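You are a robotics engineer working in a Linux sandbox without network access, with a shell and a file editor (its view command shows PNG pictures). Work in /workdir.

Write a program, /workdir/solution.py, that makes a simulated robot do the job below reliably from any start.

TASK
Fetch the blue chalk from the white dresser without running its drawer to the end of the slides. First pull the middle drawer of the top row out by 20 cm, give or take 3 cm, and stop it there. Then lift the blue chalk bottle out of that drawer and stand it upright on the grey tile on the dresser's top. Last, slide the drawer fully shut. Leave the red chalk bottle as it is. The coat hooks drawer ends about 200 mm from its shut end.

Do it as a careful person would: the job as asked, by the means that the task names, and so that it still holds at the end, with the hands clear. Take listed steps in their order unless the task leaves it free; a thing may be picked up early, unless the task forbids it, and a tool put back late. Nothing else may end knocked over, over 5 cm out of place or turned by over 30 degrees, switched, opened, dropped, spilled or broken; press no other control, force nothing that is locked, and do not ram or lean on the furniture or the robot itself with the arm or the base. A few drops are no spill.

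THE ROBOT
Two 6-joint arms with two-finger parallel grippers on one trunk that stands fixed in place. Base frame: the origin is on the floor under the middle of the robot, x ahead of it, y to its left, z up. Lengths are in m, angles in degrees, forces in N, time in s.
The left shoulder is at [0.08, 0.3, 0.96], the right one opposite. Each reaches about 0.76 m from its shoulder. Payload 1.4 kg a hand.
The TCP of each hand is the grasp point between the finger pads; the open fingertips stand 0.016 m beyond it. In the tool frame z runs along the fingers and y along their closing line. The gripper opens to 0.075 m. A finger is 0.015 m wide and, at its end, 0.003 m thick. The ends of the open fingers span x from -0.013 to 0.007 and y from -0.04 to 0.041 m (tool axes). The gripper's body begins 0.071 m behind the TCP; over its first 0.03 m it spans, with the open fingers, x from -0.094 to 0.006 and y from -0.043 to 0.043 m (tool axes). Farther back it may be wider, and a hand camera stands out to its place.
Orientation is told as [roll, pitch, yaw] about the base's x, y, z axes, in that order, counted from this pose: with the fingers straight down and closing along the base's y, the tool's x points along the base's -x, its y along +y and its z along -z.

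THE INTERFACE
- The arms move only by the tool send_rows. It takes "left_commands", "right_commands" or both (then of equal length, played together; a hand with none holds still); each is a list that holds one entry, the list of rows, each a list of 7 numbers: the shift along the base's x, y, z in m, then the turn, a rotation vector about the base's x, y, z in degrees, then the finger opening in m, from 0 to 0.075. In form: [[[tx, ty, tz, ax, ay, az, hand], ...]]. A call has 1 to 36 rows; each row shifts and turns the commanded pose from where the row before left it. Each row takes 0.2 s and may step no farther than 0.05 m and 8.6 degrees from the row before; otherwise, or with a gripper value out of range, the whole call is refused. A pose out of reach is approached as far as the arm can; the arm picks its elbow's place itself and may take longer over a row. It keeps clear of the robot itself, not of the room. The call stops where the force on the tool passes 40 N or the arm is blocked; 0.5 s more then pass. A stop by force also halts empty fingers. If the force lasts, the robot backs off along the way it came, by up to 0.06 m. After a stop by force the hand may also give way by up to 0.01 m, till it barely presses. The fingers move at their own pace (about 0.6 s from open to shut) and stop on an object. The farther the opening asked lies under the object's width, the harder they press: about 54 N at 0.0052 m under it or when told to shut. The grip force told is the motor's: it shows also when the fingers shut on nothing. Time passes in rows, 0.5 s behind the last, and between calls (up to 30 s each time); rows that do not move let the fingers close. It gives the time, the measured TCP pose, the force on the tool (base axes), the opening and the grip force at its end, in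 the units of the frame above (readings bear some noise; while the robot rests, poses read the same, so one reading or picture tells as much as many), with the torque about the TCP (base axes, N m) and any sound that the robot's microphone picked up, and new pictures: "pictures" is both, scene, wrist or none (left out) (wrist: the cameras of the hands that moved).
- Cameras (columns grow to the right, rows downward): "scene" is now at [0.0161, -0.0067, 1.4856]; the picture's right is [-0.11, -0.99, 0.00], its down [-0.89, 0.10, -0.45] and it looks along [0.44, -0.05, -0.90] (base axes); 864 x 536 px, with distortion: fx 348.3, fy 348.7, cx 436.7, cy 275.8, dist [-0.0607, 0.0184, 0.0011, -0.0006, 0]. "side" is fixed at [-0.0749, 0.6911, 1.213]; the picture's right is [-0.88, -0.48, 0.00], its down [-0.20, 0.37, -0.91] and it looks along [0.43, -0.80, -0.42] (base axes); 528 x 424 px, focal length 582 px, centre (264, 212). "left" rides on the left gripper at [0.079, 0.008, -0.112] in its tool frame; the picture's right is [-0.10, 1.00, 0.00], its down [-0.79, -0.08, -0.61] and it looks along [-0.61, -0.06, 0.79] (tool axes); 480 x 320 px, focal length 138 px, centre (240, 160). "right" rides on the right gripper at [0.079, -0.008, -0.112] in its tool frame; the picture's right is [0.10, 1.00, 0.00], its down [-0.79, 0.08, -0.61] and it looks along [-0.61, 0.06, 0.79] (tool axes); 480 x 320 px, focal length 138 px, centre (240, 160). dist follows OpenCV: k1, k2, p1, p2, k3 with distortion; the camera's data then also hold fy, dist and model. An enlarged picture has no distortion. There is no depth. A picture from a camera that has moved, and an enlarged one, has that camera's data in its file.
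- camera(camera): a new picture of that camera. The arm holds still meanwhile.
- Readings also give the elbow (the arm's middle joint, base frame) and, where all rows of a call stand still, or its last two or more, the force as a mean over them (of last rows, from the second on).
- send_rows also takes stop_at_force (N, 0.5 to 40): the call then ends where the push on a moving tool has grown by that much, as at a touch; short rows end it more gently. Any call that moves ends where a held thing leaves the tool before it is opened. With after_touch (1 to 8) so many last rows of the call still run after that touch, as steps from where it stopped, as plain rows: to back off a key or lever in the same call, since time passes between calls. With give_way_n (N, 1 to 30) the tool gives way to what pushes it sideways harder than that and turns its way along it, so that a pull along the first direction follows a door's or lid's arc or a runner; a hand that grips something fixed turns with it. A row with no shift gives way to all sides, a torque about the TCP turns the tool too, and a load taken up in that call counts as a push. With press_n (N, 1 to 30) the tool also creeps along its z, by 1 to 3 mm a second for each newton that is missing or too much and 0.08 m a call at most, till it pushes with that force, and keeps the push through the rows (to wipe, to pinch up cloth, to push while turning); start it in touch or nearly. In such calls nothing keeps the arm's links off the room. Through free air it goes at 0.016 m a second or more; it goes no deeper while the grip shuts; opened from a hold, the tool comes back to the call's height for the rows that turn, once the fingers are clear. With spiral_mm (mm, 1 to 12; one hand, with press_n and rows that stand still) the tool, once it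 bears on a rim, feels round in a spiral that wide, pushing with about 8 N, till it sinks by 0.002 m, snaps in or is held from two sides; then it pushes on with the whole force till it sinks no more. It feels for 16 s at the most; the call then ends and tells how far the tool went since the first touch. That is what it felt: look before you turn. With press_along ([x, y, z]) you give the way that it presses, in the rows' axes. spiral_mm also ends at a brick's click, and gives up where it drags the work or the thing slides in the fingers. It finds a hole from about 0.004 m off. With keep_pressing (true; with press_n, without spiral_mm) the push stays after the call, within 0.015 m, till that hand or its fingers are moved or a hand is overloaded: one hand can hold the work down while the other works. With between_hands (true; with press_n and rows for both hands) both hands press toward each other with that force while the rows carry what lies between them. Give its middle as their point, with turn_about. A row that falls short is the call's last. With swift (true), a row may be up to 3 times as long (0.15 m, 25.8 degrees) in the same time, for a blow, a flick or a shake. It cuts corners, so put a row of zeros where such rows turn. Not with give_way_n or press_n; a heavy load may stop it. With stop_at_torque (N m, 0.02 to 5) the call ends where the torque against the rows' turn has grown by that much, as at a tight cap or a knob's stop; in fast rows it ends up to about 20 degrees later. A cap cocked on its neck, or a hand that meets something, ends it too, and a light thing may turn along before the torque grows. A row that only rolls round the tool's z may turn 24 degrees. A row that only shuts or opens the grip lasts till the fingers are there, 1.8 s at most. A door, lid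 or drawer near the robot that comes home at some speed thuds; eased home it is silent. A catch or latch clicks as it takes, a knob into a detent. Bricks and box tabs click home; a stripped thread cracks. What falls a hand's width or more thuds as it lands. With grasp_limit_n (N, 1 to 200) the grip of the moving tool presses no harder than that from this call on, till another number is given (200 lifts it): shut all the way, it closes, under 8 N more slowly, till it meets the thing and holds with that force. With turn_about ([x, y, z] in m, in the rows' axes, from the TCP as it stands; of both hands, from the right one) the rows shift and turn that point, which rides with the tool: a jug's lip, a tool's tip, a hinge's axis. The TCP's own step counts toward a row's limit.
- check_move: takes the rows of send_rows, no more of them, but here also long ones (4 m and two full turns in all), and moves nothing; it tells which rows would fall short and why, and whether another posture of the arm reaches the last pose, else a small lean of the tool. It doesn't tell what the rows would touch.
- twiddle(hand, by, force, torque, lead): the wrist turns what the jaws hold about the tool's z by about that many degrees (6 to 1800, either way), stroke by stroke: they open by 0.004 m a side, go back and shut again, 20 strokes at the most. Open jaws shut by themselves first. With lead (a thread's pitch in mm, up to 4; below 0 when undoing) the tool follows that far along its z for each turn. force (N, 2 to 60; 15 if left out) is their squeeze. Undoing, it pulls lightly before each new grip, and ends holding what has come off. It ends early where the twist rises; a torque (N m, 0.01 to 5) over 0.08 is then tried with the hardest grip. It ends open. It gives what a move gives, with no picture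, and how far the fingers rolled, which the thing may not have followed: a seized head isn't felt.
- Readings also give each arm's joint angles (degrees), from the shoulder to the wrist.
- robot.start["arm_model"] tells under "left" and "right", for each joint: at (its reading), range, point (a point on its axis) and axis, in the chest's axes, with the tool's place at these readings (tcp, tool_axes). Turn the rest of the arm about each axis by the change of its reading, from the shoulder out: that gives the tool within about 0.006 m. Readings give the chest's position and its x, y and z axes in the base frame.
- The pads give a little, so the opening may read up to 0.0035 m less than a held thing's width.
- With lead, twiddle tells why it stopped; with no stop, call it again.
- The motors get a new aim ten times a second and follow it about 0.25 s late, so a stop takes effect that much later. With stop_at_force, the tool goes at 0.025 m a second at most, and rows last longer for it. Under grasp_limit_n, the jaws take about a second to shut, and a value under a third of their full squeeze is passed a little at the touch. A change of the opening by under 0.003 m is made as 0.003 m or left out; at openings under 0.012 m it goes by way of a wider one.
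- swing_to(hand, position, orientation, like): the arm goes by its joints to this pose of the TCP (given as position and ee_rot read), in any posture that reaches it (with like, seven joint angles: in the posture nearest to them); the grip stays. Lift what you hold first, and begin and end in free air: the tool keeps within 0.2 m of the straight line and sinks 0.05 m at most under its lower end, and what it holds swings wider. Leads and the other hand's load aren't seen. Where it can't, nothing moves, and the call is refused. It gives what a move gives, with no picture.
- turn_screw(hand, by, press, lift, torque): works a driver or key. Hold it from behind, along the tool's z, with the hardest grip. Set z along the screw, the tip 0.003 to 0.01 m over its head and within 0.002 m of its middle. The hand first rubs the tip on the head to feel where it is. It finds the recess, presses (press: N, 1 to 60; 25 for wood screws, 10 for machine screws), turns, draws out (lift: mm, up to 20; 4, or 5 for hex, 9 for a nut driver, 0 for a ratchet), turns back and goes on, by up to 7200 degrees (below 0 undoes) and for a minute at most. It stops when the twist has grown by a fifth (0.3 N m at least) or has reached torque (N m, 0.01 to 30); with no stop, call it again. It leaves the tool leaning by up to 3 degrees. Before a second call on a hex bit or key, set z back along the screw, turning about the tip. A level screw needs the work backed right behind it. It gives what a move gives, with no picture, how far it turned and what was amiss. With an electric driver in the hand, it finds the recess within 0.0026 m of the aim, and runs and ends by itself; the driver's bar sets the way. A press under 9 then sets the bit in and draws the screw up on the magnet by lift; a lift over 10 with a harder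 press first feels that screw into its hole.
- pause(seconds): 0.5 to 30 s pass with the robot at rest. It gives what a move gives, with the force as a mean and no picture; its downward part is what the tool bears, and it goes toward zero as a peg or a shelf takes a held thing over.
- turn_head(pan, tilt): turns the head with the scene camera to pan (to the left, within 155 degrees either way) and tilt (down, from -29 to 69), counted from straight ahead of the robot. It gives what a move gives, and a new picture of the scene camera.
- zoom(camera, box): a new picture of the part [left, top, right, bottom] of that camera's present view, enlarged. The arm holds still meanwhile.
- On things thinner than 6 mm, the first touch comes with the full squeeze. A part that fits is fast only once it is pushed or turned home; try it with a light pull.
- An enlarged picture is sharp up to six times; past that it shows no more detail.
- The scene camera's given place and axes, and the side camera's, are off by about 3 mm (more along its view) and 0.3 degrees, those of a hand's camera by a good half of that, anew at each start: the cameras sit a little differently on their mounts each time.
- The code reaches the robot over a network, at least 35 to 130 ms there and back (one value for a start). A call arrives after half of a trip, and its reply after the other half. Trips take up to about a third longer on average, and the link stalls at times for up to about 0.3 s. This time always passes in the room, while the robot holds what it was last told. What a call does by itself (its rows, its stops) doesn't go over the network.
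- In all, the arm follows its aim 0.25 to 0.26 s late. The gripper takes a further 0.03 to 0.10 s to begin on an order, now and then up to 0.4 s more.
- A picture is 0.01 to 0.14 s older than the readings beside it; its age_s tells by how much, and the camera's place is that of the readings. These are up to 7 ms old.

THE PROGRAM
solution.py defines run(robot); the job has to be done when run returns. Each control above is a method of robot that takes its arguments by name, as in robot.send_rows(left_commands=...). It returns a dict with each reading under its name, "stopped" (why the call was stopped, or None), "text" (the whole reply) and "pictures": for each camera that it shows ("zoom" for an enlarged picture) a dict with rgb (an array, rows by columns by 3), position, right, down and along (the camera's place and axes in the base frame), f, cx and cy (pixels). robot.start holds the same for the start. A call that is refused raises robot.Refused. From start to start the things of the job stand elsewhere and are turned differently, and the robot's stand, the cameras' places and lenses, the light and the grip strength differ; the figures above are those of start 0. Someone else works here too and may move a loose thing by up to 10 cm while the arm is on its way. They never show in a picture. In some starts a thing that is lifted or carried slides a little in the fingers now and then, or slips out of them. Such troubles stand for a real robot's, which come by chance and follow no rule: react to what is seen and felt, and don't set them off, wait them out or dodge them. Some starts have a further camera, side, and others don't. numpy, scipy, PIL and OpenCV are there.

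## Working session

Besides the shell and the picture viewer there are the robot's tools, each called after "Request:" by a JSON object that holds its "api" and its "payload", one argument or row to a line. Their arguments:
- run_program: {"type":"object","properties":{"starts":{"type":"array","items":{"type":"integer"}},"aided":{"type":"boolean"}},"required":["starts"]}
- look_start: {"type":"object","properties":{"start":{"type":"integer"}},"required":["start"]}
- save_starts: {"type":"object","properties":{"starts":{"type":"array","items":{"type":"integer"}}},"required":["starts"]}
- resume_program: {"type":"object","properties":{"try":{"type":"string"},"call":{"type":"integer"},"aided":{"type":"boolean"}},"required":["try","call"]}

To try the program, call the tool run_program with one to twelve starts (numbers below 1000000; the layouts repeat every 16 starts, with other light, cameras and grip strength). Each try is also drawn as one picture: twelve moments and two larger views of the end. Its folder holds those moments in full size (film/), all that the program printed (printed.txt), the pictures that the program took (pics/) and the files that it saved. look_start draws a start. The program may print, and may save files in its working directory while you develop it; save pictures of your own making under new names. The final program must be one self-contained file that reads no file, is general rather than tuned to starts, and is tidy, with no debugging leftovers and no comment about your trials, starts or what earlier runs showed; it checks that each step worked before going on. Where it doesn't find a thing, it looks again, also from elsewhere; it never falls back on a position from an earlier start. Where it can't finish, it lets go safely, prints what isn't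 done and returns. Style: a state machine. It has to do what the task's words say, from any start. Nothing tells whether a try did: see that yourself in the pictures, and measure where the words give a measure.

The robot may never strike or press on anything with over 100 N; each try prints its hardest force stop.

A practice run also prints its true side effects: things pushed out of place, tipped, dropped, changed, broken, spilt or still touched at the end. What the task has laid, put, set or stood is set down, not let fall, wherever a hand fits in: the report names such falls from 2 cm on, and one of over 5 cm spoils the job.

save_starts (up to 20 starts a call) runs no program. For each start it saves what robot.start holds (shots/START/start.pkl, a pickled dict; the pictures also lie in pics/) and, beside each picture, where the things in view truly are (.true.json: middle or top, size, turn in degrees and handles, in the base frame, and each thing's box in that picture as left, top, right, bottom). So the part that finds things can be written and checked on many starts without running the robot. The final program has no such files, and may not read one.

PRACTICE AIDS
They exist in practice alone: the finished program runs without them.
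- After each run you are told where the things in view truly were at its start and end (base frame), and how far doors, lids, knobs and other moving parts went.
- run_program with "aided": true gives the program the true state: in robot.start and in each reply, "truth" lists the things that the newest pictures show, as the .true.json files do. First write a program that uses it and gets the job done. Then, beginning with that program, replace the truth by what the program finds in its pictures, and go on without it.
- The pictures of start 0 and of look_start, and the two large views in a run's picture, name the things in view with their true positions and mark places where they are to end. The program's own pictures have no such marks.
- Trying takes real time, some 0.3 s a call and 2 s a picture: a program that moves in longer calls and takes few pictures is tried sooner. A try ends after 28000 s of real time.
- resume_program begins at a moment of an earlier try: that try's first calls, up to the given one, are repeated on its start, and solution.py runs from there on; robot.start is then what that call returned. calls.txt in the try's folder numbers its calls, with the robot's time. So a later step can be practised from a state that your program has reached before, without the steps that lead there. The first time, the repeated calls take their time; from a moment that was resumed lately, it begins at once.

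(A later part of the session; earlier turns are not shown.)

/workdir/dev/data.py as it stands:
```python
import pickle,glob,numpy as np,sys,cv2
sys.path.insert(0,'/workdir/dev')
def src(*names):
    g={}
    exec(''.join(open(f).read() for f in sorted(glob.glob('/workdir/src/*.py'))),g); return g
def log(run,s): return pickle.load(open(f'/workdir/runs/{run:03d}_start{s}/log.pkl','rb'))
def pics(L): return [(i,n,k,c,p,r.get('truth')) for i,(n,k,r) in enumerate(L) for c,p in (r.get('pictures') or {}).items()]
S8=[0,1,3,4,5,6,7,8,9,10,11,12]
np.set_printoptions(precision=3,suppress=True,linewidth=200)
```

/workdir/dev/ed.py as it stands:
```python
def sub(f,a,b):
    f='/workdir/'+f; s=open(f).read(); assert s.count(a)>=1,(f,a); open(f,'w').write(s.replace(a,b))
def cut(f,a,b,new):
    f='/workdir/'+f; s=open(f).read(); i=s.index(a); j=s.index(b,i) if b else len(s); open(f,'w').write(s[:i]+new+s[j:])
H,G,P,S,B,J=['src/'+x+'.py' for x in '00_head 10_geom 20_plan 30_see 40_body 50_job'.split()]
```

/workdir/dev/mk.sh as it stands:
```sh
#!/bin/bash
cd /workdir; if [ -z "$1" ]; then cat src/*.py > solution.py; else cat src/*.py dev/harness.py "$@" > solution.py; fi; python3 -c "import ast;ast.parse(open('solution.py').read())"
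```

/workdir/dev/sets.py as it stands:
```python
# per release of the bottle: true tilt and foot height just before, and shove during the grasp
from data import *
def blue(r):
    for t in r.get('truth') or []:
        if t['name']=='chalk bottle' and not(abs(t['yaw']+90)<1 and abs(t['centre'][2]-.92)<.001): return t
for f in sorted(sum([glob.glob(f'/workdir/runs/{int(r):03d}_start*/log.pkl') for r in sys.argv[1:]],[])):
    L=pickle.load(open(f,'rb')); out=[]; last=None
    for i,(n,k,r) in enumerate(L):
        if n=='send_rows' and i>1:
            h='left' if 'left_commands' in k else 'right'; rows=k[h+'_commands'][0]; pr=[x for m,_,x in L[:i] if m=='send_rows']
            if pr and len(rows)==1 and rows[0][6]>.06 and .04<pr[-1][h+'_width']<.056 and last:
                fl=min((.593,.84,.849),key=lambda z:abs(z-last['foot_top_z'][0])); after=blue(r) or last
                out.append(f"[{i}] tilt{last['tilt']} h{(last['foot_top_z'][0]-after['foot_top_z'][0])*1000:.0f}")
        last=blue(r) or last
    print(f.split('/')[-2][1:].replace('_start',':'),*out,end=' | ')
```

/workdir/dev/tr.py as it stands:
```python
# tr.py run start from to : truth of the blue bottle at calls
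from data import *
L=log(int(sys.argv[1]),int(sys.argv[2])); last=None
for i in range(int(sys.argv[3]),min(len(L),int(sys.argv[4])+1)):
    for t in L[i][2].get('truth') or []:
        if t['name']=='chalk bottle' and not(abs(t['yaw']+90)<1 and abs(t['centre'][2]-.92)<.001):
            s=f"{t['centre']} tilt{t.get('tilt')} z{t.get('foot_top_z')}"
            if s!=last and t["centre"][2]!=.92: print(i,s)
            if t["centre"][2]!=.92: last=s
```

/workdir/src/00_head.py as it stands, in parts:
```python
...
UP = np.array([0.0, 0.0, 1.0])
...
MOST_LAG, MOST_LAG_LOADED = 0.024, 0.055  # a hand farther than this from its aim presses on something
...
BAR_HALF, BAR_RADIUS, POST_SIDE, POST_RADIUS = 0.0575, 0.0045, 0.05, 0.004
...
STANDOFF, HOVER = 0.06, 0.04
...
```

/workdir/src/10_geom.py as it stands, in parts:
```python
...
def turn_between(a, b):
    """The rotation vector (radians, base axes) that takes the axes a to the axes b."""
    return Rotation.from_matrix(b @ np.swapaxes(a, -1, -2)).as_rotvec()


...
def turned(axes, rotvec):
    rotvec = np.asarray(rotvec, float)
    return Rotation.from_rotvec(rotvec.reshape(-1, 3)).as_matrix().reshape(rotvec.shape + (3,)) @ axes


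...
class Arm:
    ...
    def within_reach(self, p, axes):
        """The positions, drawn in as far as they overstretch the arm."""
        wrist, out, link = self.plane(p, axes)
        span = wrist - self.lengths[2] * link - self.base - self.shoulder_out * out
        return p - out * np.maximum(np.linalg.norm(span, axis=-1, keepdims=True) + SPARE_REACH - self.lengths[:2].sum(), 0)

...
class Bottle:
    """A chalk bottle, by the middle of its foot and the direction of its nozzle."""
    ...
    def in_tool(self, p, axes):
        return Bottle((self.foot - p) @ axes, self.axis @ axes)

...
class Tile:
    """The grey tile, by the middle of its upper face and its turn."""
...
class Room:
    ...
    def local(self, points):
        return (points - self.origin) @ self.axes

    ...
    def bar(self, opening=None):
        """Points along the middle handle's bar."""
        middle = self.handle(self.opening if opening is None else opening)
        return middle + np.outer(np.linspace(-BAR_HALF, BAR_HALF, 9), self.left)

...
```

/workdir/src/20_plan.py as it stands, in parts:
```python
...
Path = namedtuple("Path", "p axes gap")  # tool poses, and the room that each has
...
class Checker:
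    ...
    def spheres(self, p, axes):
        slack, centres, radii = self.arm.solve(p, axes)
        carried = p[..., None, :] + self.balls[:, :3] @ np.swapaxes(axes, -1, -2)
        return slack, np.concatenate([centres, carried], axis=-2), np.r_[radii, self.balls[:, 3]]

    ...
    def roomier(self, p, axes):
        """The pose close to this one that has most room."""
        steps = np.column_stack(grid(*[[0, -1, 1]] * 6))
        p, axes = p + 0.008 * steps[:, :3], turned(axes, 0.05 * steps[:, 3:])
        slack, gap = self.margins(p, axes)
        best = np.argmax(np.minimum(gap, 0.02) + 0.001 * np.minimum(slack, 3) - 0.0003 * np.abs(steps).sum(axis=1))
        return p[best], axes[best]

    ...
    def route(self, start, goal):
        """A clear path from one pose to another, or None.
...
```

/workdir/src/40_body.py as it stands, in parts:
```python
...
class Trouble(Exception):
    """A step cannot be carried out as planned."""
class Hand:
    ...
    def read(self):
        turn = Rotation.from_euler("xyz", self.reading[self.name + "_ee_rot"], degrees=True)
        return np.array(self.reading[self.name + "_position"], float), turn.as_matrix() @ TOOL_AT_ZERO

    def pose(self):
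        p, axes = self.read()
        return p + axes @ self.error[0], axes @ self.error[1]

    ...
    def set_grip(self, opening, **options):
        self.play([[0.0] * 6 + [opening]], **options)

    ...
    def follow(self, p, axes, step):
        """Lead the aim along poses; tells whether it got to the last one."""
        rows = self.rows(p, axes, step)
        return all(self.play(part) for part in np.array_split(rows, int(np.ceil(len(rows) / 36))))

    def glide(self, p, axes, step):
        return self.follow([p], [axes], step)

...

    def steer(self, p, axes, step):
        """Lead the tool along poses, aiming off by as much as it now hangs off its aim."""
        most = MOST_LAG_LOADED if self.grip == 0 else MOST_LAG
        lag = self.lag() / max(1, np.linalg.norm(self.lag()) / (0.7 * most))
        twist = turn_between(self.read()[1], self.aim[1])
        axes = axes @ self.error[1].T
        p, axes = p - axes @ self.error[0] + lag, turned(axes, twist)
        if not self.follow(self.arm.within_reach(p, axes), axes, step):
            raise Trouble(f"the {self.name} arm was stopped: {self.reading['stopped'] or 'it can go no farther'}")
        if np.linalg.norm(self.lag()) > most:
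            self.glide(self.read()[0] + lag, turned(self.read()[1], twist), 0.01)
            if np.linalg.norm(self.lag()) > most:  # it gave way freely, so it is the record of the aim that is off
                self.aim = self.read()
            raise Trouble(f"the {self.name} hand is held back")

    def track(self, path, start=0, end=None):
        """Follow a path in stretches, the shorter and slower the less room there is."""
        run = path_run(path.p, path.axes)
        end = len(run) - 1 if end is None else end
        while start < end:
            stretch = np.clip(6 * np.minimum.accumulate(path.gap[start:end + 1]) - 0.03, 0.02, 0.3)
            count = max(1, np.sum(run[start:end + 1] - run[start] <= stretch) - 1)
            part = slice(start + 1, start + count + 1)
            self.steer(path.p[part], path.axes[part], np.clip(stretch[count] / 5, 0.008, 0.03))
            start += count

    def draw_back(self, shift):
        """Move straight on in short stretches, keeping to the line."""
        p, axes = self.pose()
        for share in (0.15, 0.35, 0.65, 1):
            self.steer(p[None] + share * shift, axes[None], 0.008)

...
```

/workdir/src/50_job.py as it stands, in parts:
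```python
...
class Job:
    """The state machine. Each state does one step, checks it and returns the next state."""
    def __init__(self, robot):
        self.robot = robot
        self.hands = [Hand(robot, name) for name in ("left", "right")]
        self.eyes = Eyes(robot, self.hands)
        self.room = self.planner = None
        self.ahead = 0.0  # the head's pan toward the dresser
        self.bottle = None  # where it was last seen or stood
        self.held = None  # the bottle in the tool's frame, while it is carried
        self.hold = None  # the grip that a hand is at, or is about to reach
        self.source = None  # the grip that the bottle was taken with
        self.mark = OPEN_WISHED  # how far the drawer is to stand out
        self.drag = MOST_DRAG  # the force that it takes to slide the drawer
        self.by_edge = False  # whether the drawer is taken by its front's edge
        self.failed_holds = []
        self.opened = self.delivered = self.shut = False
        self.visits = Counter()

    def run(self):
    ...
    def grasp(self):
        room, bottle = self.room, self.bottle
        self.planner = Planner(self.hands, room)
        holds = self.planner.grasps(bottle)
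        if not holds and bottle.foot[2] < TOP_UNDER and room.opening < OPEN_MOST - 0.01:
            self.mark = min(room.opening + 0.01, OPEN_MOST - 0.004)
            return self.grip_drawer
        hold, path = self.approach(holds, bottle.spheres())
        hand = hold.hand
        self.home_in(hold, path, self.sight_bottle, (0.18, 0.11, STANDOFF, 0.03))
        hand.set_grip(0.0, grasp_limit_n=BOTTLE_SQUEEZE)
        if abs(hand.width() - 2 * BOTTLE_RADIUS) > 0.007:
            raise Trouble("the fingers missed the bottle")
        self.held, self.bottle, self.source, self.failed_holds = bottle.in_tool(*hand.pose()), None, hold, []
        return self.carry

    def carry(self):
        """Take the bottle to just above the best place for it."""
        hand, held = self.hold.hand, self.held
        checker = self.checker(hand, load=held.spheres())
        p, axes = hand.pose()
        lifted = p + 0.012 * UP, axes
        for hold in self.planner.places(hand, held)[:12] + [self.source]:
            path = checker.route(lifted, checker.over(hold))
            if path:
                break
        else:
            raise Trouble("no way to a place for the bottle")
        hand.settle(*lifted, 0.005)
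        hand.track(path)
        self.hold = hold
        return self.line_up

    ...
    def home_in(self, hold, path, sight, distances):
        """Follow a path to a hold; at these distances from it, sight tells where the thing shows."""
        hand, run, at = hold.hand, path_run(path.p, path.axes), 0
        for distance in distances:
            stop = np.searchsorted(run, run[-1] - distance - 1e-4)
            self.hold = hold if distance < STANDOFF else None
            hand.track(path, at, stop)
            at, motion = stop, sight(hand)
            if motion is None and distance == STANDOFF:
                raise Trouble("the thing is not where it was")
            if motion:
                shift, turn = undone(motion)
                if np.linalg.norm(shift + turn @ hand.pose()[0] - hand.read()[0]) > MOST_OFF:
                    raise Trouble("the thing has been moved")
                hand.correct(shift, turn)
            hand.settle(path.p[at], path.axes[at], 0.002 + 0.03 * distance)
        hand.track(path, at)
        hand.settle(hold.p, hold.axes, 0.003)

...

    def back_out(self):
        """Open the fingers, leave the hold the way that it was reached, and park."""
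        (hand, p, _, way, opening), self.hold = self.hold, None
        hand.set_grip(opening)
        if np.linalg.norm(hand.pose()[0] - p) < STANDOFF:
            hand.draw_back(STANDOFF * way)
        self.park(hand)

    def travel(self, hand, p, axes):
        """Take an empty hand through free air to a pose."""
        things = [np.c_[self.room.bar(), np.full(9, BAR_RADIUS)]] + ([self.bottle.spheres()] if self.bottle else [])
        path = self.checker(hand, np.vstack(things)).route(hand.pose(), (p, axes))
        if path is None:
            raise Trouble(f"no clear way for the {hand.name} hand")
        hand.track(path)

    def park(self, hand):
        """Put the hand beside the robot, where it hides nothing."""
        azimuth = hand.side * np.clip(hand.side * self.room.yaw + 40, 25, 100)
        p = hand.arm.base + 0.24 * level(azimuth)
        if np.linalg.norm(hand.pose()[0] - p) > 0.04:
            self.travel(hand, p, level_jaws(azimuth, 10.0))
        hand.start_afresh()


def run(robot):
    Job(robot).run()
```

```bash
cd /workdir && python3 - <<'E'
import sys; sys.path.insert(0,'dev')
from ed import *
cut(B,'    def steer(self','    def track(self','''    def steer(self, p, axes, step):
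        """Lead the tool along poses, aiming off by as much as it now hangs off its aim; ease off if it meets something."""
        loaded = self.grip == 0
        most = MOST_LAG_LOADED if loaded else MOST_LAG
        lag = self.lag() / max(1, np.linalg.norm(self.lag()) / (0.7 * most))
        twist = turn_between(self.read()[1], self.aim[1])
        axes = axes @ self.error[1].T
        p, axes = p - axes @ self.error[0] + lag, turned(axes, twist)
        if self.follow(self.arm.within_reach(p, axes), axes, step) and np.linalg.norm(self.lag()) <= most:
            return
        cause = self.reading["stopped"] or "it can go no farther"
        self.glide(self.read()[0] + lag * loaded, turned(self.read()[1], twist * loaded), 0.01)
        if np.linalg.norm(self.lag()) > most:  # it gave way freely, so it is the record of the aim that is off
            self.aim = self.read()
        raise Trouble(f"the {self.name} arm was stopped: {cause}")

''')
sub(J,'''        self.source = None  # the grip that the bottle was taken with
''','''        self.way_in = None  # the path to that grip, till the fingers have it
        self.source = None  # the grip that the bottle was taken with
''')
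sub(J,'''        self.failed_holds = []
        return self.push_shut''','''        self.way_in, self.failed_holds = None, []
        return self.push_shut''')
sub(J,"self.held, self.bottle, self.source, self.failed_holds = bottle.in_tool(*hand.pose()), None, hold, []","self.held, self.source = bottle.in_tool(*hand.pose()), hold\n        self.bottle, self.way_in, self.failed_holds = None, None, []")
sub(J,"lifted = p + 0.012 * UP, axes","lifted = checker.roomier(p + 0.008 * UP, axes)")
sub(J,'''        for distance in distances:
            stop = np.searchsorted(run, run[-1] - distance - 1e-4)
            self.hold = hold if distance < STANDOFF else None
''','''        self.hold, self.way_in = hold, path
        for distance in distances:
            stop = np.searchsorted(run, run[-1] - distance - 1e-4)
''')
cut(J,'    def back_out(self):','    def park(self','''    def back_out(self):
        """Open the fingers, leave the hold the way that it was reached, and park."""
        (hand, p, _, way, opening), path = self.hold, self.way_in
        self.hold = self.way_in = None
        hand.set_grip(opening)
        if path:
            reached = 1 + np.argmin(np.linalg.norm(path.p[1:] - hand.pose()[0], axis=1))
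            hand.track(Path(*(part[reached::-1] for part in path)))
        elif np.linalg.norm(hand.pose()[0] - p) < STANDOFF:
            hand.draw_back(STANDOFF * way)
        self.park(hand)

    def travel(self, hand, p, axes):
        """Take an empty hand through free air to a pose."""
        things = [np.c_[self.room.bar(), np.full(9, BAR_RADIUS)]] + ([self.bottle.spheres()] if self.bottle else [])
        checker = self.checker(hand, np.vstack(things))
        path = checker.route(checker.roomier(*hand.pose()), (p, axes))
        if path is None:
            raise Trouble(f"no clear way for the {hand.name} hand")
        hand.track(path)

''')
E
dev/mk.sh dev/none.py
```

```text
(no output)
```

Request:
{"api": "run_program", "payload": {
  "starts": [42,58,74,71,40],
  "aided": true
}}

```text
start 42: the program ran to its end; ended at 287 s after 203 calls; force stops 0; side effects: none; picture: runs/021_start42/film.png
truly, at the start (base frame, m): coat hooks drawer middle [0.563, 0.493, 0.645], slid to 0.0 (shut 0.0, open 0.32); floor tile middle [0.654, 0.531, 0.844], turned 146.0 degrees; paint tin middle [0.241, 0.765, 0.901], turned -47.0 degrees; wood filler tub middle [0.14, 0.864, 0.882], turned -43.0 degrees; paint tin middle [0.328, 0.851, 0.901], turned -41.0 degrees; rosettes drawer middle [0.255, 0.801, 0.645], slid to 0.0 (shut 0.0, open 0.32); wood filler tub middle [0.225, 0.948, 0.882], turned -41.0 degrees
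truly, at the end (base frame, m): coat hooks drawer middle [0.563, 0.493, 0.645], slid to -0.0 (shut 0.0, open 0.32); chalk bottle middle [0.657, 0.534, 0.929], turned -142.0 degrees; floor tile middle [0.654, 0.531, 0.844], turned 146.0 degrees; paint tin middle [0.241, 0.765, 0.901], turned -47.0 degrees; wood filler tub middle [0.14, 0.864, 0.882], turned -43.0 degrees; paint tin middle [0.328, 0.851, 0.901], turned -41.0 degrees; wood filler tub middle [0.225, 0.948, 0.882], turned -41.0 degrees; rosettes drawer middle [0.255, 0.801, 0.645], slid to 0.0 (shut 0.0, open 0.32)
truly, parts that move: coat hooks drawer slides from 0 (shut) to 320 (open) mm: 0 at the start, 0 to 206.7 on the way, -0 at the end; rosettes drawer slides from 0 (shut) to 320 (open) mm: 0 at the start, 0 to 0 on the way, 0 at the end; spare drawer slides from 0 (shut) to 320 (open) mm: 0 at the start, 0 to 0 on the way, 0 at the end; bulbs drawer slides from 0 (shut) to 320 (open) mm: 0 at the start, 0 to 0 on the way, 0 at the end
Done: the blue chalk stands on the tile and the drawer is shut.

start 58: the program ran to its end; ended at 287 s after 192 calls; force stops 0; side effects: none; picture: runs/021_start58/film.png
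truly, at the start (base frame, m): coat hooks drawer middle [0.563, 0.493, 0.645], slid to 0.0 (shut 0.0, open 0.32); floor tile middle [0.654, 0.531, 0.844], turned 146.0 degrees; paint tin middle [0.241, 0.765, 0.901], turned -47.0 degrees; wood filler tub middle [0.14, 0.864, 0.882], turned -43.0 degrees; paint tin middle [0.328, 0.851, 0.901], turned -41.0 degrees; rosettes drawer middle [0.255, 0.801, 0.645], slid to 0.0 (shut 0.0, open 0.32); wood filler tub middle [0.225, 0.948, 0.882], turned -41.0 degrees
truly, at the end (base frame, m): coat hooks drawer middle [0.563, 0.493, 0.645], slid to -0.0 (shut 0.0, open 0.32); chalk bottle middle [0.658, 0.531, 0.929], turned -133.0 degrees; floor tile middle [0.654, 0.531, 0.844], turned 146.0 degrees; paint tin middle [0.241, 0.765, 0.901], turned -47.0 degrees; wood filler tub middle [0.14, 0.864, 0.882], turned -43.0 degrees; paint tin middle [0.328, 0.851, 0.901], turned -41.0 degrees; wood filler tub middle [0.225, 0.948, 0.882], turned -41.0 degrees; rosettes drawer middle [0.255, 0.801, 0.645], slid to 0.0 (shut 0.0, open 0.32)
truly, parts that move: coat hooks drawer slides from 0 (shut) to 320 (open) mm: 0 at the start, 0 to 206.7 on the way, -0 at the end; rosettes drawer slides from 0 (shut) to 320 (open) mm: 0 at the start, 0 to 0 on the way, 0 at the end; spare drawer slides from 0 (shut) to 320 (open) mm: 0 at the start, 0 to 0 on the way, 0 at the end; bulbs drawer slides from 0 (shut) to 320 (open) mm: 0 at the start, 0 to 0 on the way, 0 at the end
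Done: the blue chalk stands on the tile and the drawer is shut.

start 74: the program ran to its end; ended at 276 s after 198 calls; force stops 0; side effects: none; picture: runs/021_start74/film.png
truly, at the start (base frame, m): coat hooks drawer middle [0.563, 0.493, 0.645], slid to 0.0 (shut 0.0, open 0.32); floor tile middle [0.654, 0.531, 0.844], turned 146.0 degrees; paint tin middle [0.241, 0.765, 0.901], turned -47.0 degrees; wood filler tub middle [0.14, 0.864, 0.882], turned -43.0 degrees; paint tin middle [0.328, 0.851, 0.901], turned -41.0 degrees; rosettes drawer middle [0.255, 0.801, 0.645], slid to 0.0 (shut 0.0, open 0.32); wood filler tub middle [0.225, 0.948, 0.882], turned -41.0 degrees
truly, at the end (base frame, m): coat hooks drawer middle [0.563, 0.493, 0.645], slid to -0.0 (shut 0.0, open 0.32); chalk bottle middle [0.654, 0.53, 0.929], turned -135.0 degrees; floor tile middle [0.654, 0.531, 0.844], turned 146.0 degrees; paint tin middle [0.241, 0.765, 0.901], turned -47.0 degrees; wood filler tub middle [0.14, 0.864, 0.882], turned -43.0 degrees; paint tin middle [0.328, 0.851, 0.901], turned -41.0 degrees; wood filler tub middle [0.225, 0.948, 0.882], turned -41.0 degrees; rosettes drawer middle [0.255, 0.801, 0.645], slid to 0.0 (shut 0.0, open 0.32)
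truly, parts that move: coat hooks drawer slides from 0 (shut) to 320 (open) mm: 0 at the start, 0 to 206.7 on the way, -0 at the end; rosettes drawer slides from 0 (shut) to 320 (open) mm: 0 at the start, 0 to 0 on the way, 0 at the end; spare drawer slides from 0 (shut) to 320 (open) mm: 0 at the start, 0 to 0 on the way, 0 at the end; bulbs drawer slides from 0 (shut) to 320 (open) mm: 0 at the start, 0 to 0 on the way, 0 at the end
Done: the blue chalk stands on the tile and the drawer is shut.

start 71: the program ran to its end; ended at 197 s after 135 calls; force stops 0; side effects: none; picture: runs/021_start71/film.png
truly, at the start (base frame, m): coat hooks drawer middle [0.747, -0.05, 0.645], slid to 0.0 (shut 0.0, open 0.32); floor tile middle [0.683, 0.035, 0.844], turned 24.0 degrees; paint tin middle [0.711, 0.371, 0.901], turned -92.0 degrees; wall tile middle [0.696, -0.528, 0.85], turned -89.0 degrees; wall tile middle [0.696, -0.53, 0.864], turned -91.0 degrees; wood filler tub middle [0.71, 0.512, 0.882], turned -88.0 degrees; chalk bottle middle [0.77, -0.23, 0.92], turned -90.0 degrees; wall tile middle [0.696, -0.529, 0.843], turned -90.0 degrees; wall tile middle [0.696, -0.531, 0.857], turned -91.0 degrees; rosettes drawer middle [0.747, 0.386, 0.645], slid to 0.0 (shut 0.0, open 0.32); paint tin middle [0.834, 0.37, 0.901], turned -86.0 degrees
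truly, at the end (base frame, m): coat hooks drawer middle [0.747, -0.05, 0.645], slid to -0.0 (shut 0.0, open 0.32); chalk bottle middle [0.686, 0.036, 0.929], turned 7.0 degrees; floor tile middle [0.683, 0.035, 0.844], turned 24.0 degrees
truly, parts that move: coat hooks drawer slides from 0 (shut) to 320 (open) mm: 0 at the start, 0 to 212.4 on the way, -0 at the end; rosettes drawer slides from 0 (shut) to 320 (open) mm: 0 at the start, 0 to 0 on the way, 0 at the end; spare drawer slides from 0 (shut) to 320 (open) mm: 0 at the start, 0 to 0 on the way, 0 at the end
Done: the blue chalk stands on the tile and the drawer is shut.

start 40: the program ran to its end; ended at 207 s after 142 calls; force stops 0; side effects: none; picture: runs/021_start40/film.png
truly, at the start (base frame, m): coat hooks drawer middle [0.697, 0.0, 0.645], slid to 0.0 (shut 0.0, open 0.32); floor tile middle [0.63, 0.049, 0.844], turned -98.0 degrees; chalk bottle middle [0.653, -0.22, 0.92], turned -90.0 degrees; paint tin middle [0.661, 0.421, 0.901], turned -92.0 degrees; wall tile middle [0.646, -0.478, 0.85], turned -89.0 degrees; wall tile middle [0.646, -0.48, 0.864], turned -91.0 degrees; wall tile middle [0.646, -0.481, 0.857], turned -91.0 degrees; wall tile middle [0.646, -0.479, 0.843], turned -90.0 degrees; wood filler tub middle [0.66, 0.562, 0.882], turned -88.0 degrees; wall tile middle [0.736, -0.479, 0.857], turned -94.0 degrees; wall tile middle [0.735, -0.481, 0.864], turned -89.0 degrees; wall tile middle [0.736, -0.478, 0.85], turned -87.0 degrees; wall tile middle [0.736, -0.482, 0.843], turned -94.0 degrees; paint tin middle [0.784, 0.42, 0.901], turned -86.0 degrees; bulbs drawer middle [0.697, -0.436, 0.645], slid to 0.0 (shut 0.0, open 0.32);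 rosettes drawer middle [0.697, 0.436, 0.645], slid to 0.0 (shut 0.0, open 0.32)
truly, at the end (base frame, m): coat hooks drawer middle [0.697, 0.0, 0.645], slid to 0.0 (shut 0.0, open 0.32); chalk bottle middle [0.633, 0.054, 0.929], turned -141.0 degrees; floor tile middle [0.63, 0.049, 0.844], turned -98.0 degrees; wall tile middle [0.646, -0.48, 0.864], turned -91.0 degrees; wall tile middle [0.646, -0.481, 0.857], turned -91.0 degrees; wall tile middle [0.646, -0.478, 0.85], turned -89.0 degrees; wall tile middle [0.646, -0.479, 0.843], turned -90.0 degrees; paint tin middle [0.661, 0.421, 0.901], turned -92.0 degrees; wood filler tub middle [0.66, 0.562, 0.882], turned -88.0 degrees
truly, parts that move: coat hooks drawer slides from 0 (shut) to 320 (open) mm: 0 at the start, 0 to 209.8 on the way, 0 at the end; bulbs drawer slides from 0 (shut) to 320 (open) mm: 0 at the start, 0 to 0 on the way, 0 at the end; rosettes drawer slides from 0 (shut) to 320 (open) mm: 0 at the start, 0 to 0 on the way, 0 at the end; spare drawer slides from 0 (shut) to 320 (open) mm: 0 at the start, 0 to 0 on the way, 0 at the end
Done: the blue chalk stands on the tile and the drawer is shut.
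```

```bash
cd /workdir && rm -rf dev/src_021 && cp -r src dev/src_021 && (cd dev && python3 sets.py 21); echo; grep -c "leant\|TROUBLE" runs/021_start*/log.txt; for s in 42 58 74; do grep -A6 "STATE slide" runs/021_start$s/log.txt | sed -n '9,16p' | sed 's/  */ /g' | cut -c1-170; done
```

```text
21:40 [94] tilt2 h0 | 21:42 [126] tilt3 h0 | 21:58 [115] tilt2 h0 | 21:71 [87] tilt1 h0 | 21:74 [122] tilt1 h0 | 
runs/021_start40/log.txt:0
runs/021_start42/log.txt:0
runs/021_start58/log.txt:0
runs/021_start71/log.txt:0
runs/021_start74/log.txt:0
STATE slide cpu2
 [59] t78.8 l n8 d[-28. -28. 0.] a[ 0. -1. 0.] g0.000 -> [0.3246, 0.2539, 0.7885] [3.0, -1.4, -44.4] lag [-15. -15. -4.] F [11.7, 9.9, 0.4] w 0.0192 52.0 
 [61] t80.7 l n6 d[-17. -17. 0.] a[-0. -0. -0.] g0.000 -> [0.3141, 0.2435, 0.7884] [4.2, -1.4, -44.2] lag [-22. -21. -4.] F [12.4, 13.2, 2.3] w 0.0199 51.7 
 [63] t82.1 l n4 d[-7. -7. 0.] a[ 0. -0. 0.] g0.000 -> [0.3133, 0.2431, 0.7877] [6.7, -1.2, -44.3] lag [-28. -28. -3.] F [14.4, 16.8, -0.2] w 0.0216 52.3 
 [65] t83.6 l n4 d[-8. -8. 0.] a[-0. 0. 0.] g0.000 -> [0.3128, 0.2426, 0.7878] [9.2, -0.9, -44.4] lag [-36. -36. -3.] F [17.3, 18.8, 1.1] w 0.023 52.0 
 END slide opening 0.2011 bottle None held None hold H left [0.334 0.275 0.787] az-45 t-0 way0 None err [(array([6.4, 1.6, 1.9]), array([-0.1, 0.7, 1.1]))]
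STATE leave_drawer cpu2
--
STATE slide cpu2
 [57] t79.7 l n4 d[-11. -11. 0.] a[-0. -0. 0.] g0.000 -> [0.32, 0.2517, 0.7884] [1.3, -1.0, -44.2] lag [-13. -12. -3.] F [8.6, 6.6, 1.1] w 0.0184 52.1 
 [59] t81.5 l n5 d[-12. -12. 0.] a[0. 0. 0.] g0.000 -> [0.3133, 0.2454, 0.7884] [2.4, -1.0, -44.3] lag [-18. -17. -3.] F [12.0, 10.1, -0.5] w 0.0189 52.0 
 END slide opening 0.2031 bottle None held None hold H left [0.32 0.254 0.787] az-45 t-0 way0 None err [(array([1.6, 2.2, 1.4]), array([-0.4, 0.7, 0.9]))]
STATE leave_drawer cpu2
 [60] t83.4 l n6 d[18. 17. 3.] a[-0. 0. -0.] g0.000 -> [0.3143, 0.2481, 0.7887] [-0.2, -1.2, -44.1] lag [-1. -3. -0.] F [-1.4, 1.3, -2.0] w 0.0181 51.3 
 [61] t84.6 l n1 d[0. 0. 0.] a[0. 0. 0.] g0.069 -> [0.3129, 0.2483, 0.7892] [-0.4, -0.8, -43.7] lag [ 0. -3. -1.] F [0.2, -1.4, -0.2] w 0.0686 0.0 
--
STATE slide cpu2
 [60] t79.4 l n5 d[-15. -15. 0.] a[ 0. -1. 1.] g0.000 -> [0.3234, 0.2533, 0.7872] [2.2, -0.5, -44.3] lag [-15. -16. -2.] F [10.5, 8.4, 0.4] w 0.0187 52.0 
 [62] t81.0 l n5 d[-16. -16. 0.] a[ 0. -0. 0.] g0.000 -> [0.3137, 0.2437, 0.7872] [3.4, -0.6, -44.3] lag [-21. -22. -2.] F [13.4, 13.5, 0.3] w 0.0195 52.1 
 [64] t82.4 l n4 d[-8. -8. 0.] a[ 0. -0. 0.] g0.000 -> [0.3129, 0.2432, 0.7867] [5.8, -0.6, -44.4] lag [-28. -30. -2.] F [15.7, 16.8, 0.2] w 0.0211 52.1 
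 [66] t83.8 l n4 d[-8. -8. 0.] a[ 0. 0. -0.] g0.000 -> [0.3127, 0.2426, 0.7862] [8.3, -0.5, -44.4] lag [-37. -38. -1.] F [17.6, 21.3, -0.4] w 0.0229 52.3 
 END slide opening 0.1998 bottle None held None hold H left [0.323 0.259 0.787] az-45 t-0 way0 None err [(array([4.1, 3. , 1.1]), array([-0.6, 0.3, 0.7]))]
STATE leave_drawer cpu2
--
```

```bash
cd /workdir && cat > dev/shift.py <<'E'


def go(robot,job):
    grasp=Job.grasp; state={'n':0}; see=Job.see_bottle
    def sab(self):
        state['n']+=1; r=self.room
        if state['n']==1:
            side=-np.sign(r.local(self.bottle.foot)[1])
            self.bottle=Bottle(self.bottle.foot+side*r.left*(0.045 if r.origin[0]<.5 else .09),UP)
        elif state['n']==3 or state['n']==2:
            r.tile=Tile(r.tile.middle+0.08*r.left,0.0)
        return grasp(self)
    sab.__name__='grasp'; Job.grasp=sab
    def blind(self):
        return None if state['n']==1 and self.visits[self.search_drawer]==0 else see(self)
    Job.see_bottle=blind
    job.run()
E
dev/mk.sh dev/shift.py
```

```text
(no output)
```

Request:
{"api": "run_program", "payload": {
  "starts": [0,5,12],
  "aided": true
}}

```text
start 0: the program ran to its end; ended at 291 s after 212 calls; force stops 0; side effects: none; picture: runs/022_start0/film.png
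truly, at the start (base frame, m): coat hooks drawer middle [0.647, 0.05, 0.645], slid to 0.0 (shut 0.0, open 0.32); floor tile middle [0.595, -0.063, 0.844], turned -4.0 degrees; wall tile middle [0.596, -0.43, 0.864], turned -91.0 degrees; wall tile middle [0.596, -0.428, 0.85], turned -89.0 degrees; wall tile middle [0.596, -0.431, 0.857], turned -91.0 degrees; wall tile middle [0.596, -0.429, 0.843], turned -90.0 degrees; chalk bottle middle [0.67, -0.303, 0.92], turned -90.0 degrees; paint tin middle [0.611, 0.471, 0.901], turned -92.0 degrees; wall tile middle [0.685, -0.431, 0.864], turned -89.0 degrees; wall tile middle [0.686, -0.429, 0.857], turned -94.0 degrees; wall tile middle [0.686, -0.428, 0.85], turned -87.0 degrees; wall tile middle [0.686, -0.432, 0.843], turned -94.0 degrees; bulbs drawer middle [0.647, -0.386, 0.645], slid to 0.0 (shut 0.0, open 0.32); wood filler tub middle [0.61, 0.612, 0.882], turned -88.0 degrees; paint tin middle [0.734, 0.47, 0.901], turned -86.0 degrees; rosettes drawer middle [0.647, 0.486, 0.645], slid to 0.0 (shut 0.0, open 0.32)
truly, at the end (base frame, m): coat hooks drawer middle [0.647, 0.05, 0.645], slid to -0.0 (shut 0.0, open 0.32); chalk bottle middle [0.612, -0.062, 0.929], turned 9.0 degrees; floor tile middle [0.595, -0.063, 0.844], turned -4.0 degrees; wall tile middle [0.596, -0.43, 0.864], turned -91.0 degrees; wall tile middle [0.596, -0.431, 0.857], turned -91.0 degrees; wall tile middle [0.596, -0.428, 0.85], turned -89.0 degrees; wall tile middle [0.596, -0.429, 0.843], turned -90.0 degrees; paint tin middle [0.611, 0.471, 0.901], turned -92.0 degrees; wood filler tub middle [0.61, 0.612, 0.882], turned -88.0 degrees; wall tile middle [0.685, -0.431, 0.864], turned -89.0 degrees; chalk bottle middle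 [0.67, -0.303, 0.92], turned -90.0 degrees
truly, parts that move: coat hooks drawer slides from 0 (shut) to 320 (open) mm: 0 at the start, 0 to 215.8 on the way, -0 at the end; bulbs drawer slides from 0 (shut) to 320 (open) mm: 0 at the start, 0 to 0 on the way, 0 at the end; rosettes drawer slides from 0 (shut) to 320 (open) mm: 0 at the start, 0 to 0 on the way, 0 at the end; spare drawer slides from 0 (shut) to 320 (open) mm: 0 at the start, 0 to 0 on the way, 0 at the end
grasp: the thing has been moved
Done: the blue chalk stands on the tile and the drawer is shut.

start 5: the program ran to its end; ended at 260 s after 200 calls; force stops 0; side effects: chalk tipped; picture: runs/022_start5/film.png
truly, at the start (base frame, m): coat hooks drawer middle [0.697, 0.0, 0.645], slid to 0.0 (shut 0.0, open 0.32); floor tile middle [0.715, -0.122, 0.844], turned 163.0 degrees; paint tin middle [0.661, 0.421, 0.901], turned -92.0 degrees; wall tile middle [0.646, -0.478, 0.85], turned -89.0 degrees; wall tile middle [0.646, -0.48, 0.864], turned -91.0 degrees; wall tile middle [0.646, -0.481, 0.857], turned -91.0 degrees; wall tile middle [0.646, -0.479, 0.843], turned -90.0 degrees; chalk bottle middle [0.72, -0.362, 0.92], turned -90.0 degrees; wood filler tub middle [0.66, 0.562, 0.882], turned -88.0 degrees; wall tile middle [0.736, -0.479, 0.857], turned -94.0 degrees; wall tile middle [0.735, -0.481, 0.864], turned -89.0 degrees; wall tile middle [0.736, -0.478, 0.85], turned -87.0 degrees; wall tile middle [0.736, -0.482, 0.843], turned -94.0 degrees; paint tin middle [0.784, 0.42, 0.901], turned -86.0 degrees; rosettes drawer middle [0.697, 0.436, 0.645], slid to 0.0 (shut 0.0, open 0.32); bulbs drawer middle [0.697, -0.436, 0.645], slid to 0.0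 (shut 0.0, open 0.32)
truly, at the end (base frame, m): coat hooks drawer middle [0.488, 0.0, 0.645], slid to 0.2091 (shut 0.0, open 0.32); chalk bottle middle [0.764, 0.058, 0.867], turned -22.0 degrees; floor tile middle [0.715, -0.122, 0.844], turned 163.0 degrees; paint tin middle [0.661, 0.421, 0.901], turned -92.0 degrees; wall tile middle [0.646, -0.48, 0.864], turned -91.0 degrees; wall tile middle [0.646, -0.481, 0.857], turned -91.0 degrees; wall tile middle [0.646, -0.478, 0.85], turned -89.0 degrees; wood filler tub middle [0.66, 0.562, 0.882], turned -88.0 degrees; wall tile middle [0.646, -0.479, 0.843], turned -90.0 degrees
truly, parts that move: coat hooks drawer slides from 0 (shut) to 320 (open) mm: 0 at the start, 0 to 209.1 on the way, 209.1 at the end; rosettes drawer slides from 0 (shut) to 320 (open) mm: 0 at the start, 0 to 0 on the way, 0 at the end; bulbs drawer slides from 0 (shut) to 320 (open) mm: 0 at the start, 0 to 0 on the way, 0 at the end; spare drawer slides from 0 (shut) to 320 (open) mm: 0 at the start, 0 to 0 on the way, 0 at the end
grasp: the thing is not where it was
grasp: no clear way for the hand
grasp: no clear way for the hand
grasp: no clear way for the hand
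grasp: no clear way for the hand
grasp: no clear way for the hand
grasp: no clear way for the hand
grasp: no clear way for the hand
grasp: no clear way for the hand
grasp: no clear way for the hand
Too many attempts at: survey.
Not done: stand the blue chalk on the tile; shut the drawer; check the result.

start 12: the program ran to its end; ended at 226 s after 159 calls; force stops 0; side effects: none; picture: runs/022_start12/film.png
truly, at the start (base frame, m): coat hooks drawer middle [0.747, 0.05, 0.645], slid to 0.0 (shut 0.0, open 0.32); floor tile middle [0.655, 0.222, 0.844], turned -79.0 degrees; wall tile middle [0.696, -0.43, 0.864], turned -91.0 degrees; wall tile middle [0.696, -0.428, 0.85], turned -89.0 degrees; wall tile middle [0.696, -0.431, 0.857], turned -91.0 degrees; wall tile middle [0.696, -0.429, 0.843], turned -90.0 degrees; paint tin middle [0.711, 0.471, 0.901], turned -92.0 degrees; wall tile middle [0.785, -0.431, 0.864], turned -89.0 degrees; wall tile middle [0.786, -0.429, 0.857], turned -94.0 degrees; wall tile middle [0.786, -0.428, 0.85], turned -87.0 degrees; chalk bottle middle [0.77, -0.125, 0.92], turned -90.0 degrees; wall tile middle [0.786, -0.432, 0.843], turned -94.0 degrees; bulbs drawer middle [0.747, -0.386, 0.645], slid to 0.0 (shut 0.0, open 0.32); wood filler tub middle [0.71, 0.612, 0.882], turned -88.0 degrees
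truly, at the end (base frame, m): coat hooks drawer middle [0.747, 0.05, 0.645], slid to -0.0 (shut 0.0, open 0.32); chalk bottle middle [0.663, 0.224, 0.929], turned 21.0 degrees; floor tile middle [0.655, 0.222, 0.844], turned -79.0 degrees
truly, parts that move: coat hooks drawer slides from 0 (shut) to 320 (open) mm: 0 at the start, 0 to 212.2 on the way, -0 at the end; bulbs drawer slides from 0 (shut) to 320 (open) mm: 0 at the start, 0 to 0 on the way, 0 at the end; spare drawer slides from 0 (shut) to 320 (open) mm: 0 at the start, 0 to 0 on the way, 0 at the end; rosettes drawer slides from 0 (shut) to 320 (open) mm: 0 at the start, 0 to 0 on the way, 0 at the end
grasp: the thing is not where it was
Done: the blue chalk stands on the tile and the drawer is shut.
```

```bash
cd /workdir && for s in 0 5 12; do grep "STATE" runs/022_start$s/log.txt | awk '{printf $2" "}'; echo; done; (cd dev; python3 tr.py 22 5 60 200 | tail -22); grep -n "SEE find_bottle\|END grasp\|END carry\|END line_up\|END set_down\|SEE survey" runs/022_start5/log.txt | head -16 | sed 's/  */ /g' | cut -c1-230
```

```text
find_dresser grip_drawer slide leave_drawer check_drawer grip_drawer slide leave_drawer check_drawer survey grasp recover check_drawer survey search_drawer grasp carry line_up carry line_up set_down survey grip_drawer slide leave_drawer check_drawer grip_drawer push_shut leave_drawer check_drawer survey finish 
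find_dresser grip_drawer slide leave_drawer check_drawer survey grasp recover check_drawer survey search_drawer grasp carry line_up carry line_up set_down survey grasp carry line_up set_down survey grasp recover check_drawer survey grasp recover check_drawer survey grasp recover check_drawer survey grasp recover check_drawer survey grasp recover check_drawer survey grasp recover check_drawer survey grasp recover check_drawer survey grasp recover check_drawer survey grasp recover check_drawer give_up 
find_dresser grip_drawer slide leave_drawer check_drawer survey grasp recover check_drawer survey search_drawer grasp carry line_up carry line_up set_down survey grip_drawer push_shut leave_drawer check_drawer survey finish 
108 [0.621, 0.103, 0.945] tilt1 z[0.865, 1.026]
109 [0.62, 0.103, 0.925] tilt0 z[0.845, 1.005]
110 [0.62, 0.103, 0.921] tilt0 z[0.841, 1.001]
112 [0.624, 0.102, 0.921] tilt1 z[0.84, 1.001]
113 [0.626, 0.101, 0.921] tilt2 z[0.84, 1.002]
114 [0.627, 0.101, 0.921] tilt2 z[0.84, 1.002]
138 [0.628, 0.099, 0.921] tilt2 z[0.84, 1.002]
139 [0.627, 0.098, 0.921] tilt3 z[0.84, 1.003]
140 [0.628, 0.099, 0.922] tilt2 z[0.841, 1.004]
141 [0.632, 0.102, 0.931] tilt0 z[0.851, 1.011]
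142 [0.658, 0.055, 0.95] tilt1 z[0.87, 1.031]
143 [0.709, -0.04, 0.984] tilt2 z[0.903, 1.064]
147 [0.718, -0.04, 0.958] tilt1 z[0.878, 1.039]
148 [0.719, -0.041, 0.939] tilt0 z[0.859, 1.019]
149 [0.719, -0.041, 0.932] tilt0 z[0.852, 1.013]
150 [0.72, -0.041, 0.929] tilt0 z[0.849, 1.009]
151 [0.721, -0.041, 0.929] tilt1 z[0.849, 1.01]
152 [0.722, -0.04, 0.929] tilt1 z[0.849, 1.01]
153 [0.723, -0.04, 0.93] tilt1 z[0.849, 1.01]
155 [0.727, -0.032, 0.928] tilt5 z[0.846, 1.01]
156 [0.728, -0.031, 0.928] tilt5 z[0.846, 1.01]
158 [0.764, 0.058, 0.867] tilt90 z[0.841, 0.893]
61: SEE find_bottle (None, B[ 0.4246 -0.0466 0.593 ][ 0. -0. 1.])
62: SEE survey_top T[ 0.7105 -0.1117 0.849 ]
92: SEE survey_top T[ 0.7105 -0.1117 0.849 ]
105: SEE find_bottle (None, B[ 0.4271 -0.0472 0.593 ][ 0. -0. 1.])
134: END grasp opening 0.2094 bottle None held B[ 0.107 -0.0014 0.0383][-0.94 -0.002 -0.34 ] hold H left [ 0.427 -0.047 0.705] az-97 t70 way37 T[ 0.7103 -0.0317 0.849 ] err [(array([10.3, 2.7, -3.9]), array([-0.8, 2. , 0.8]))]
143: END carry opening 0.2094 bottle None held B[ 0.107 -0.0014 0.0383][-0.94 -0.002 -0.34 ] hold H left [ 0.699 -0.024 0.963] az-27 t70 way58 T[ 0.7103 -0.0317 0.849 ] err [(array([10.3, 2.7, -3.9]), array([-0.8, 2. , 0.8]))]
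148: SEE survey_top T[ 0.7105 -0.1117 0.849 ]
149: END line_up opening 0.2094 bottle None held B[ 0.1055 -0.0014 0.0377][-0.94 -0.002 -0.34 ] hold H left [ 0.699 -0.024 0.963] az-27 t70 way58 T[ 0.7105 -0.1117 0.849 ] err [(array([10.3, 2.7, -3.9]), array([-0.8, 2. , 0.8]))]
153: END carry opening 0.2094 bottle None held B[ 0.1055 -0.0014 0.0377][-0.94 -0.002 -0.34 ] hold H left [0.614 0.11 0.952] az-19 t70 way58 T[ 0.7105 -0.1117 0.849 ] err [(array([10.3, 2.7, -3.9]), array([-0.8, 2. , 0.8]))]
158: SEE survey_top T[ 0.7105 -0.1117 0.849 ]
162: END line_up opening 0.2094 bottle None held B[ 0.1055 -0.0014 0.0378][-0.94 -0.002 -0.34 ] hold H left [0.614 0.111 0.952] az-19 t70 way58 T[ 0.7105 -0.1117 0.849 ] err [(array([ 3.7, 4.8, -0.9]), array([-0.8, 2.1, 1. ]))]
182: END set_down opening 0.2094 bottle B[0.6238 0.1048 0.84 ][0. 0. 1.] held None hold None T[ 0.7105 -0.1117 0.849 ] err []
186: SEE find_bottle (None, B[0.6316 0.1083 0.84 ][ 0. -0. 1.])
187: SEE survey_top T[ 0.7105 -0.1117 0.849 ]
210: END grasp opening 0.2094 bottle None held B[0.0825 0.0012 0.0291][-0.941 -0.001 -0.339] hold H right [0.632 0.108 0.925] az23 t70 way75 T[ 0.7103 -0.0317 0.849 ] err [(array([ 1.5, 10.4, -1.7]), array([-2.3, -0.7, 0.9]))]
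218: END carry opening 0.2094 bottle None held B[0.0825 0.0012 0.0291][-0.941 -0.001 -0.339] hold H right [ 0.711 -0.033 0.936] az22 t70 way58 T[ 0.7103 -0.0317 0.849 ] err [(array([ 1.5, 10.4, -1.7]), array([-2.3, -0.7, 0.9]))]
```

```bash
cd /workdir && for f in runs/01[689]_start*/log.txt runs/02[012]_start*/log.txt; do awk -v n=$(echo $f | sed 's/runs.0//;s/_start/:/;s/.log.txt//') '/^STATE/{st=$2} st=="line_up" && /SEE survey_top/{printf "%s%s ", n, ($3=="None"?"-":"+")}' $f; done; echo; grep -n "zoom\|camera\|turn_head" runs/022_start5/log.txt | sed -n '/14[4-6]\]/p' | cut -c1-100; cd dev; python3 - <<'E'
from data import *
L=log(22,5); ims=[]
for i in (144,145,146):
    for c,p in L[i][2]['pictures'].items(): ims.append(cv2.resize(np.ascontiguousarray(p['rgb'][:,:,::-1]),(640,410)))
cv2.imwrite('a.png',np.hstack(ims))
E
```

```text
16:10+ 16:11- 16:12+ 16:14+ 16:2+ 16:4+ 16:5+ 16:5+ 16:7+ 16:8+ 16:8+ 16:9+ 16:9+ 18:16+ 18:17+ 18:17+ 18:19+ 18:19+ 18:22+ 18:23+ 18:24+ 18:24+ 18:25- 18:25+ 18:26+ 18:29+ 18:31- 18:31+ 18:36+ 18:46+ 19:25- 19:25+ 19:35+ 19:35+ 19:38+ 19:39+ 19:45+ 19:55+ 20:33+ 20:33+ 20:41- 20:41+ 20:48+ 20:54+ 20:61+ 21:40+ 21:42+ 21:58+ 21:71+ 21:74+ 22:0+ 22:0+ 22:12+ 22:12+ 22:5+ 22:5+ 22:5- 
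75:  [58] zoom {'camera': 'right', 'box': [141, 0, 358, 145]}
123:  [86] zoom {'camera': 'left', 'box': [120, 0, 336, 144]}
220:  [144] zoom {'camera': 'right', 'box': [89, 0, 409, 213]}
222:  [145] camera {'camera': 'scene'}
224:  [146] zoom {'camera': 'scene', 'box': [389, 84, 539, 178]}
```

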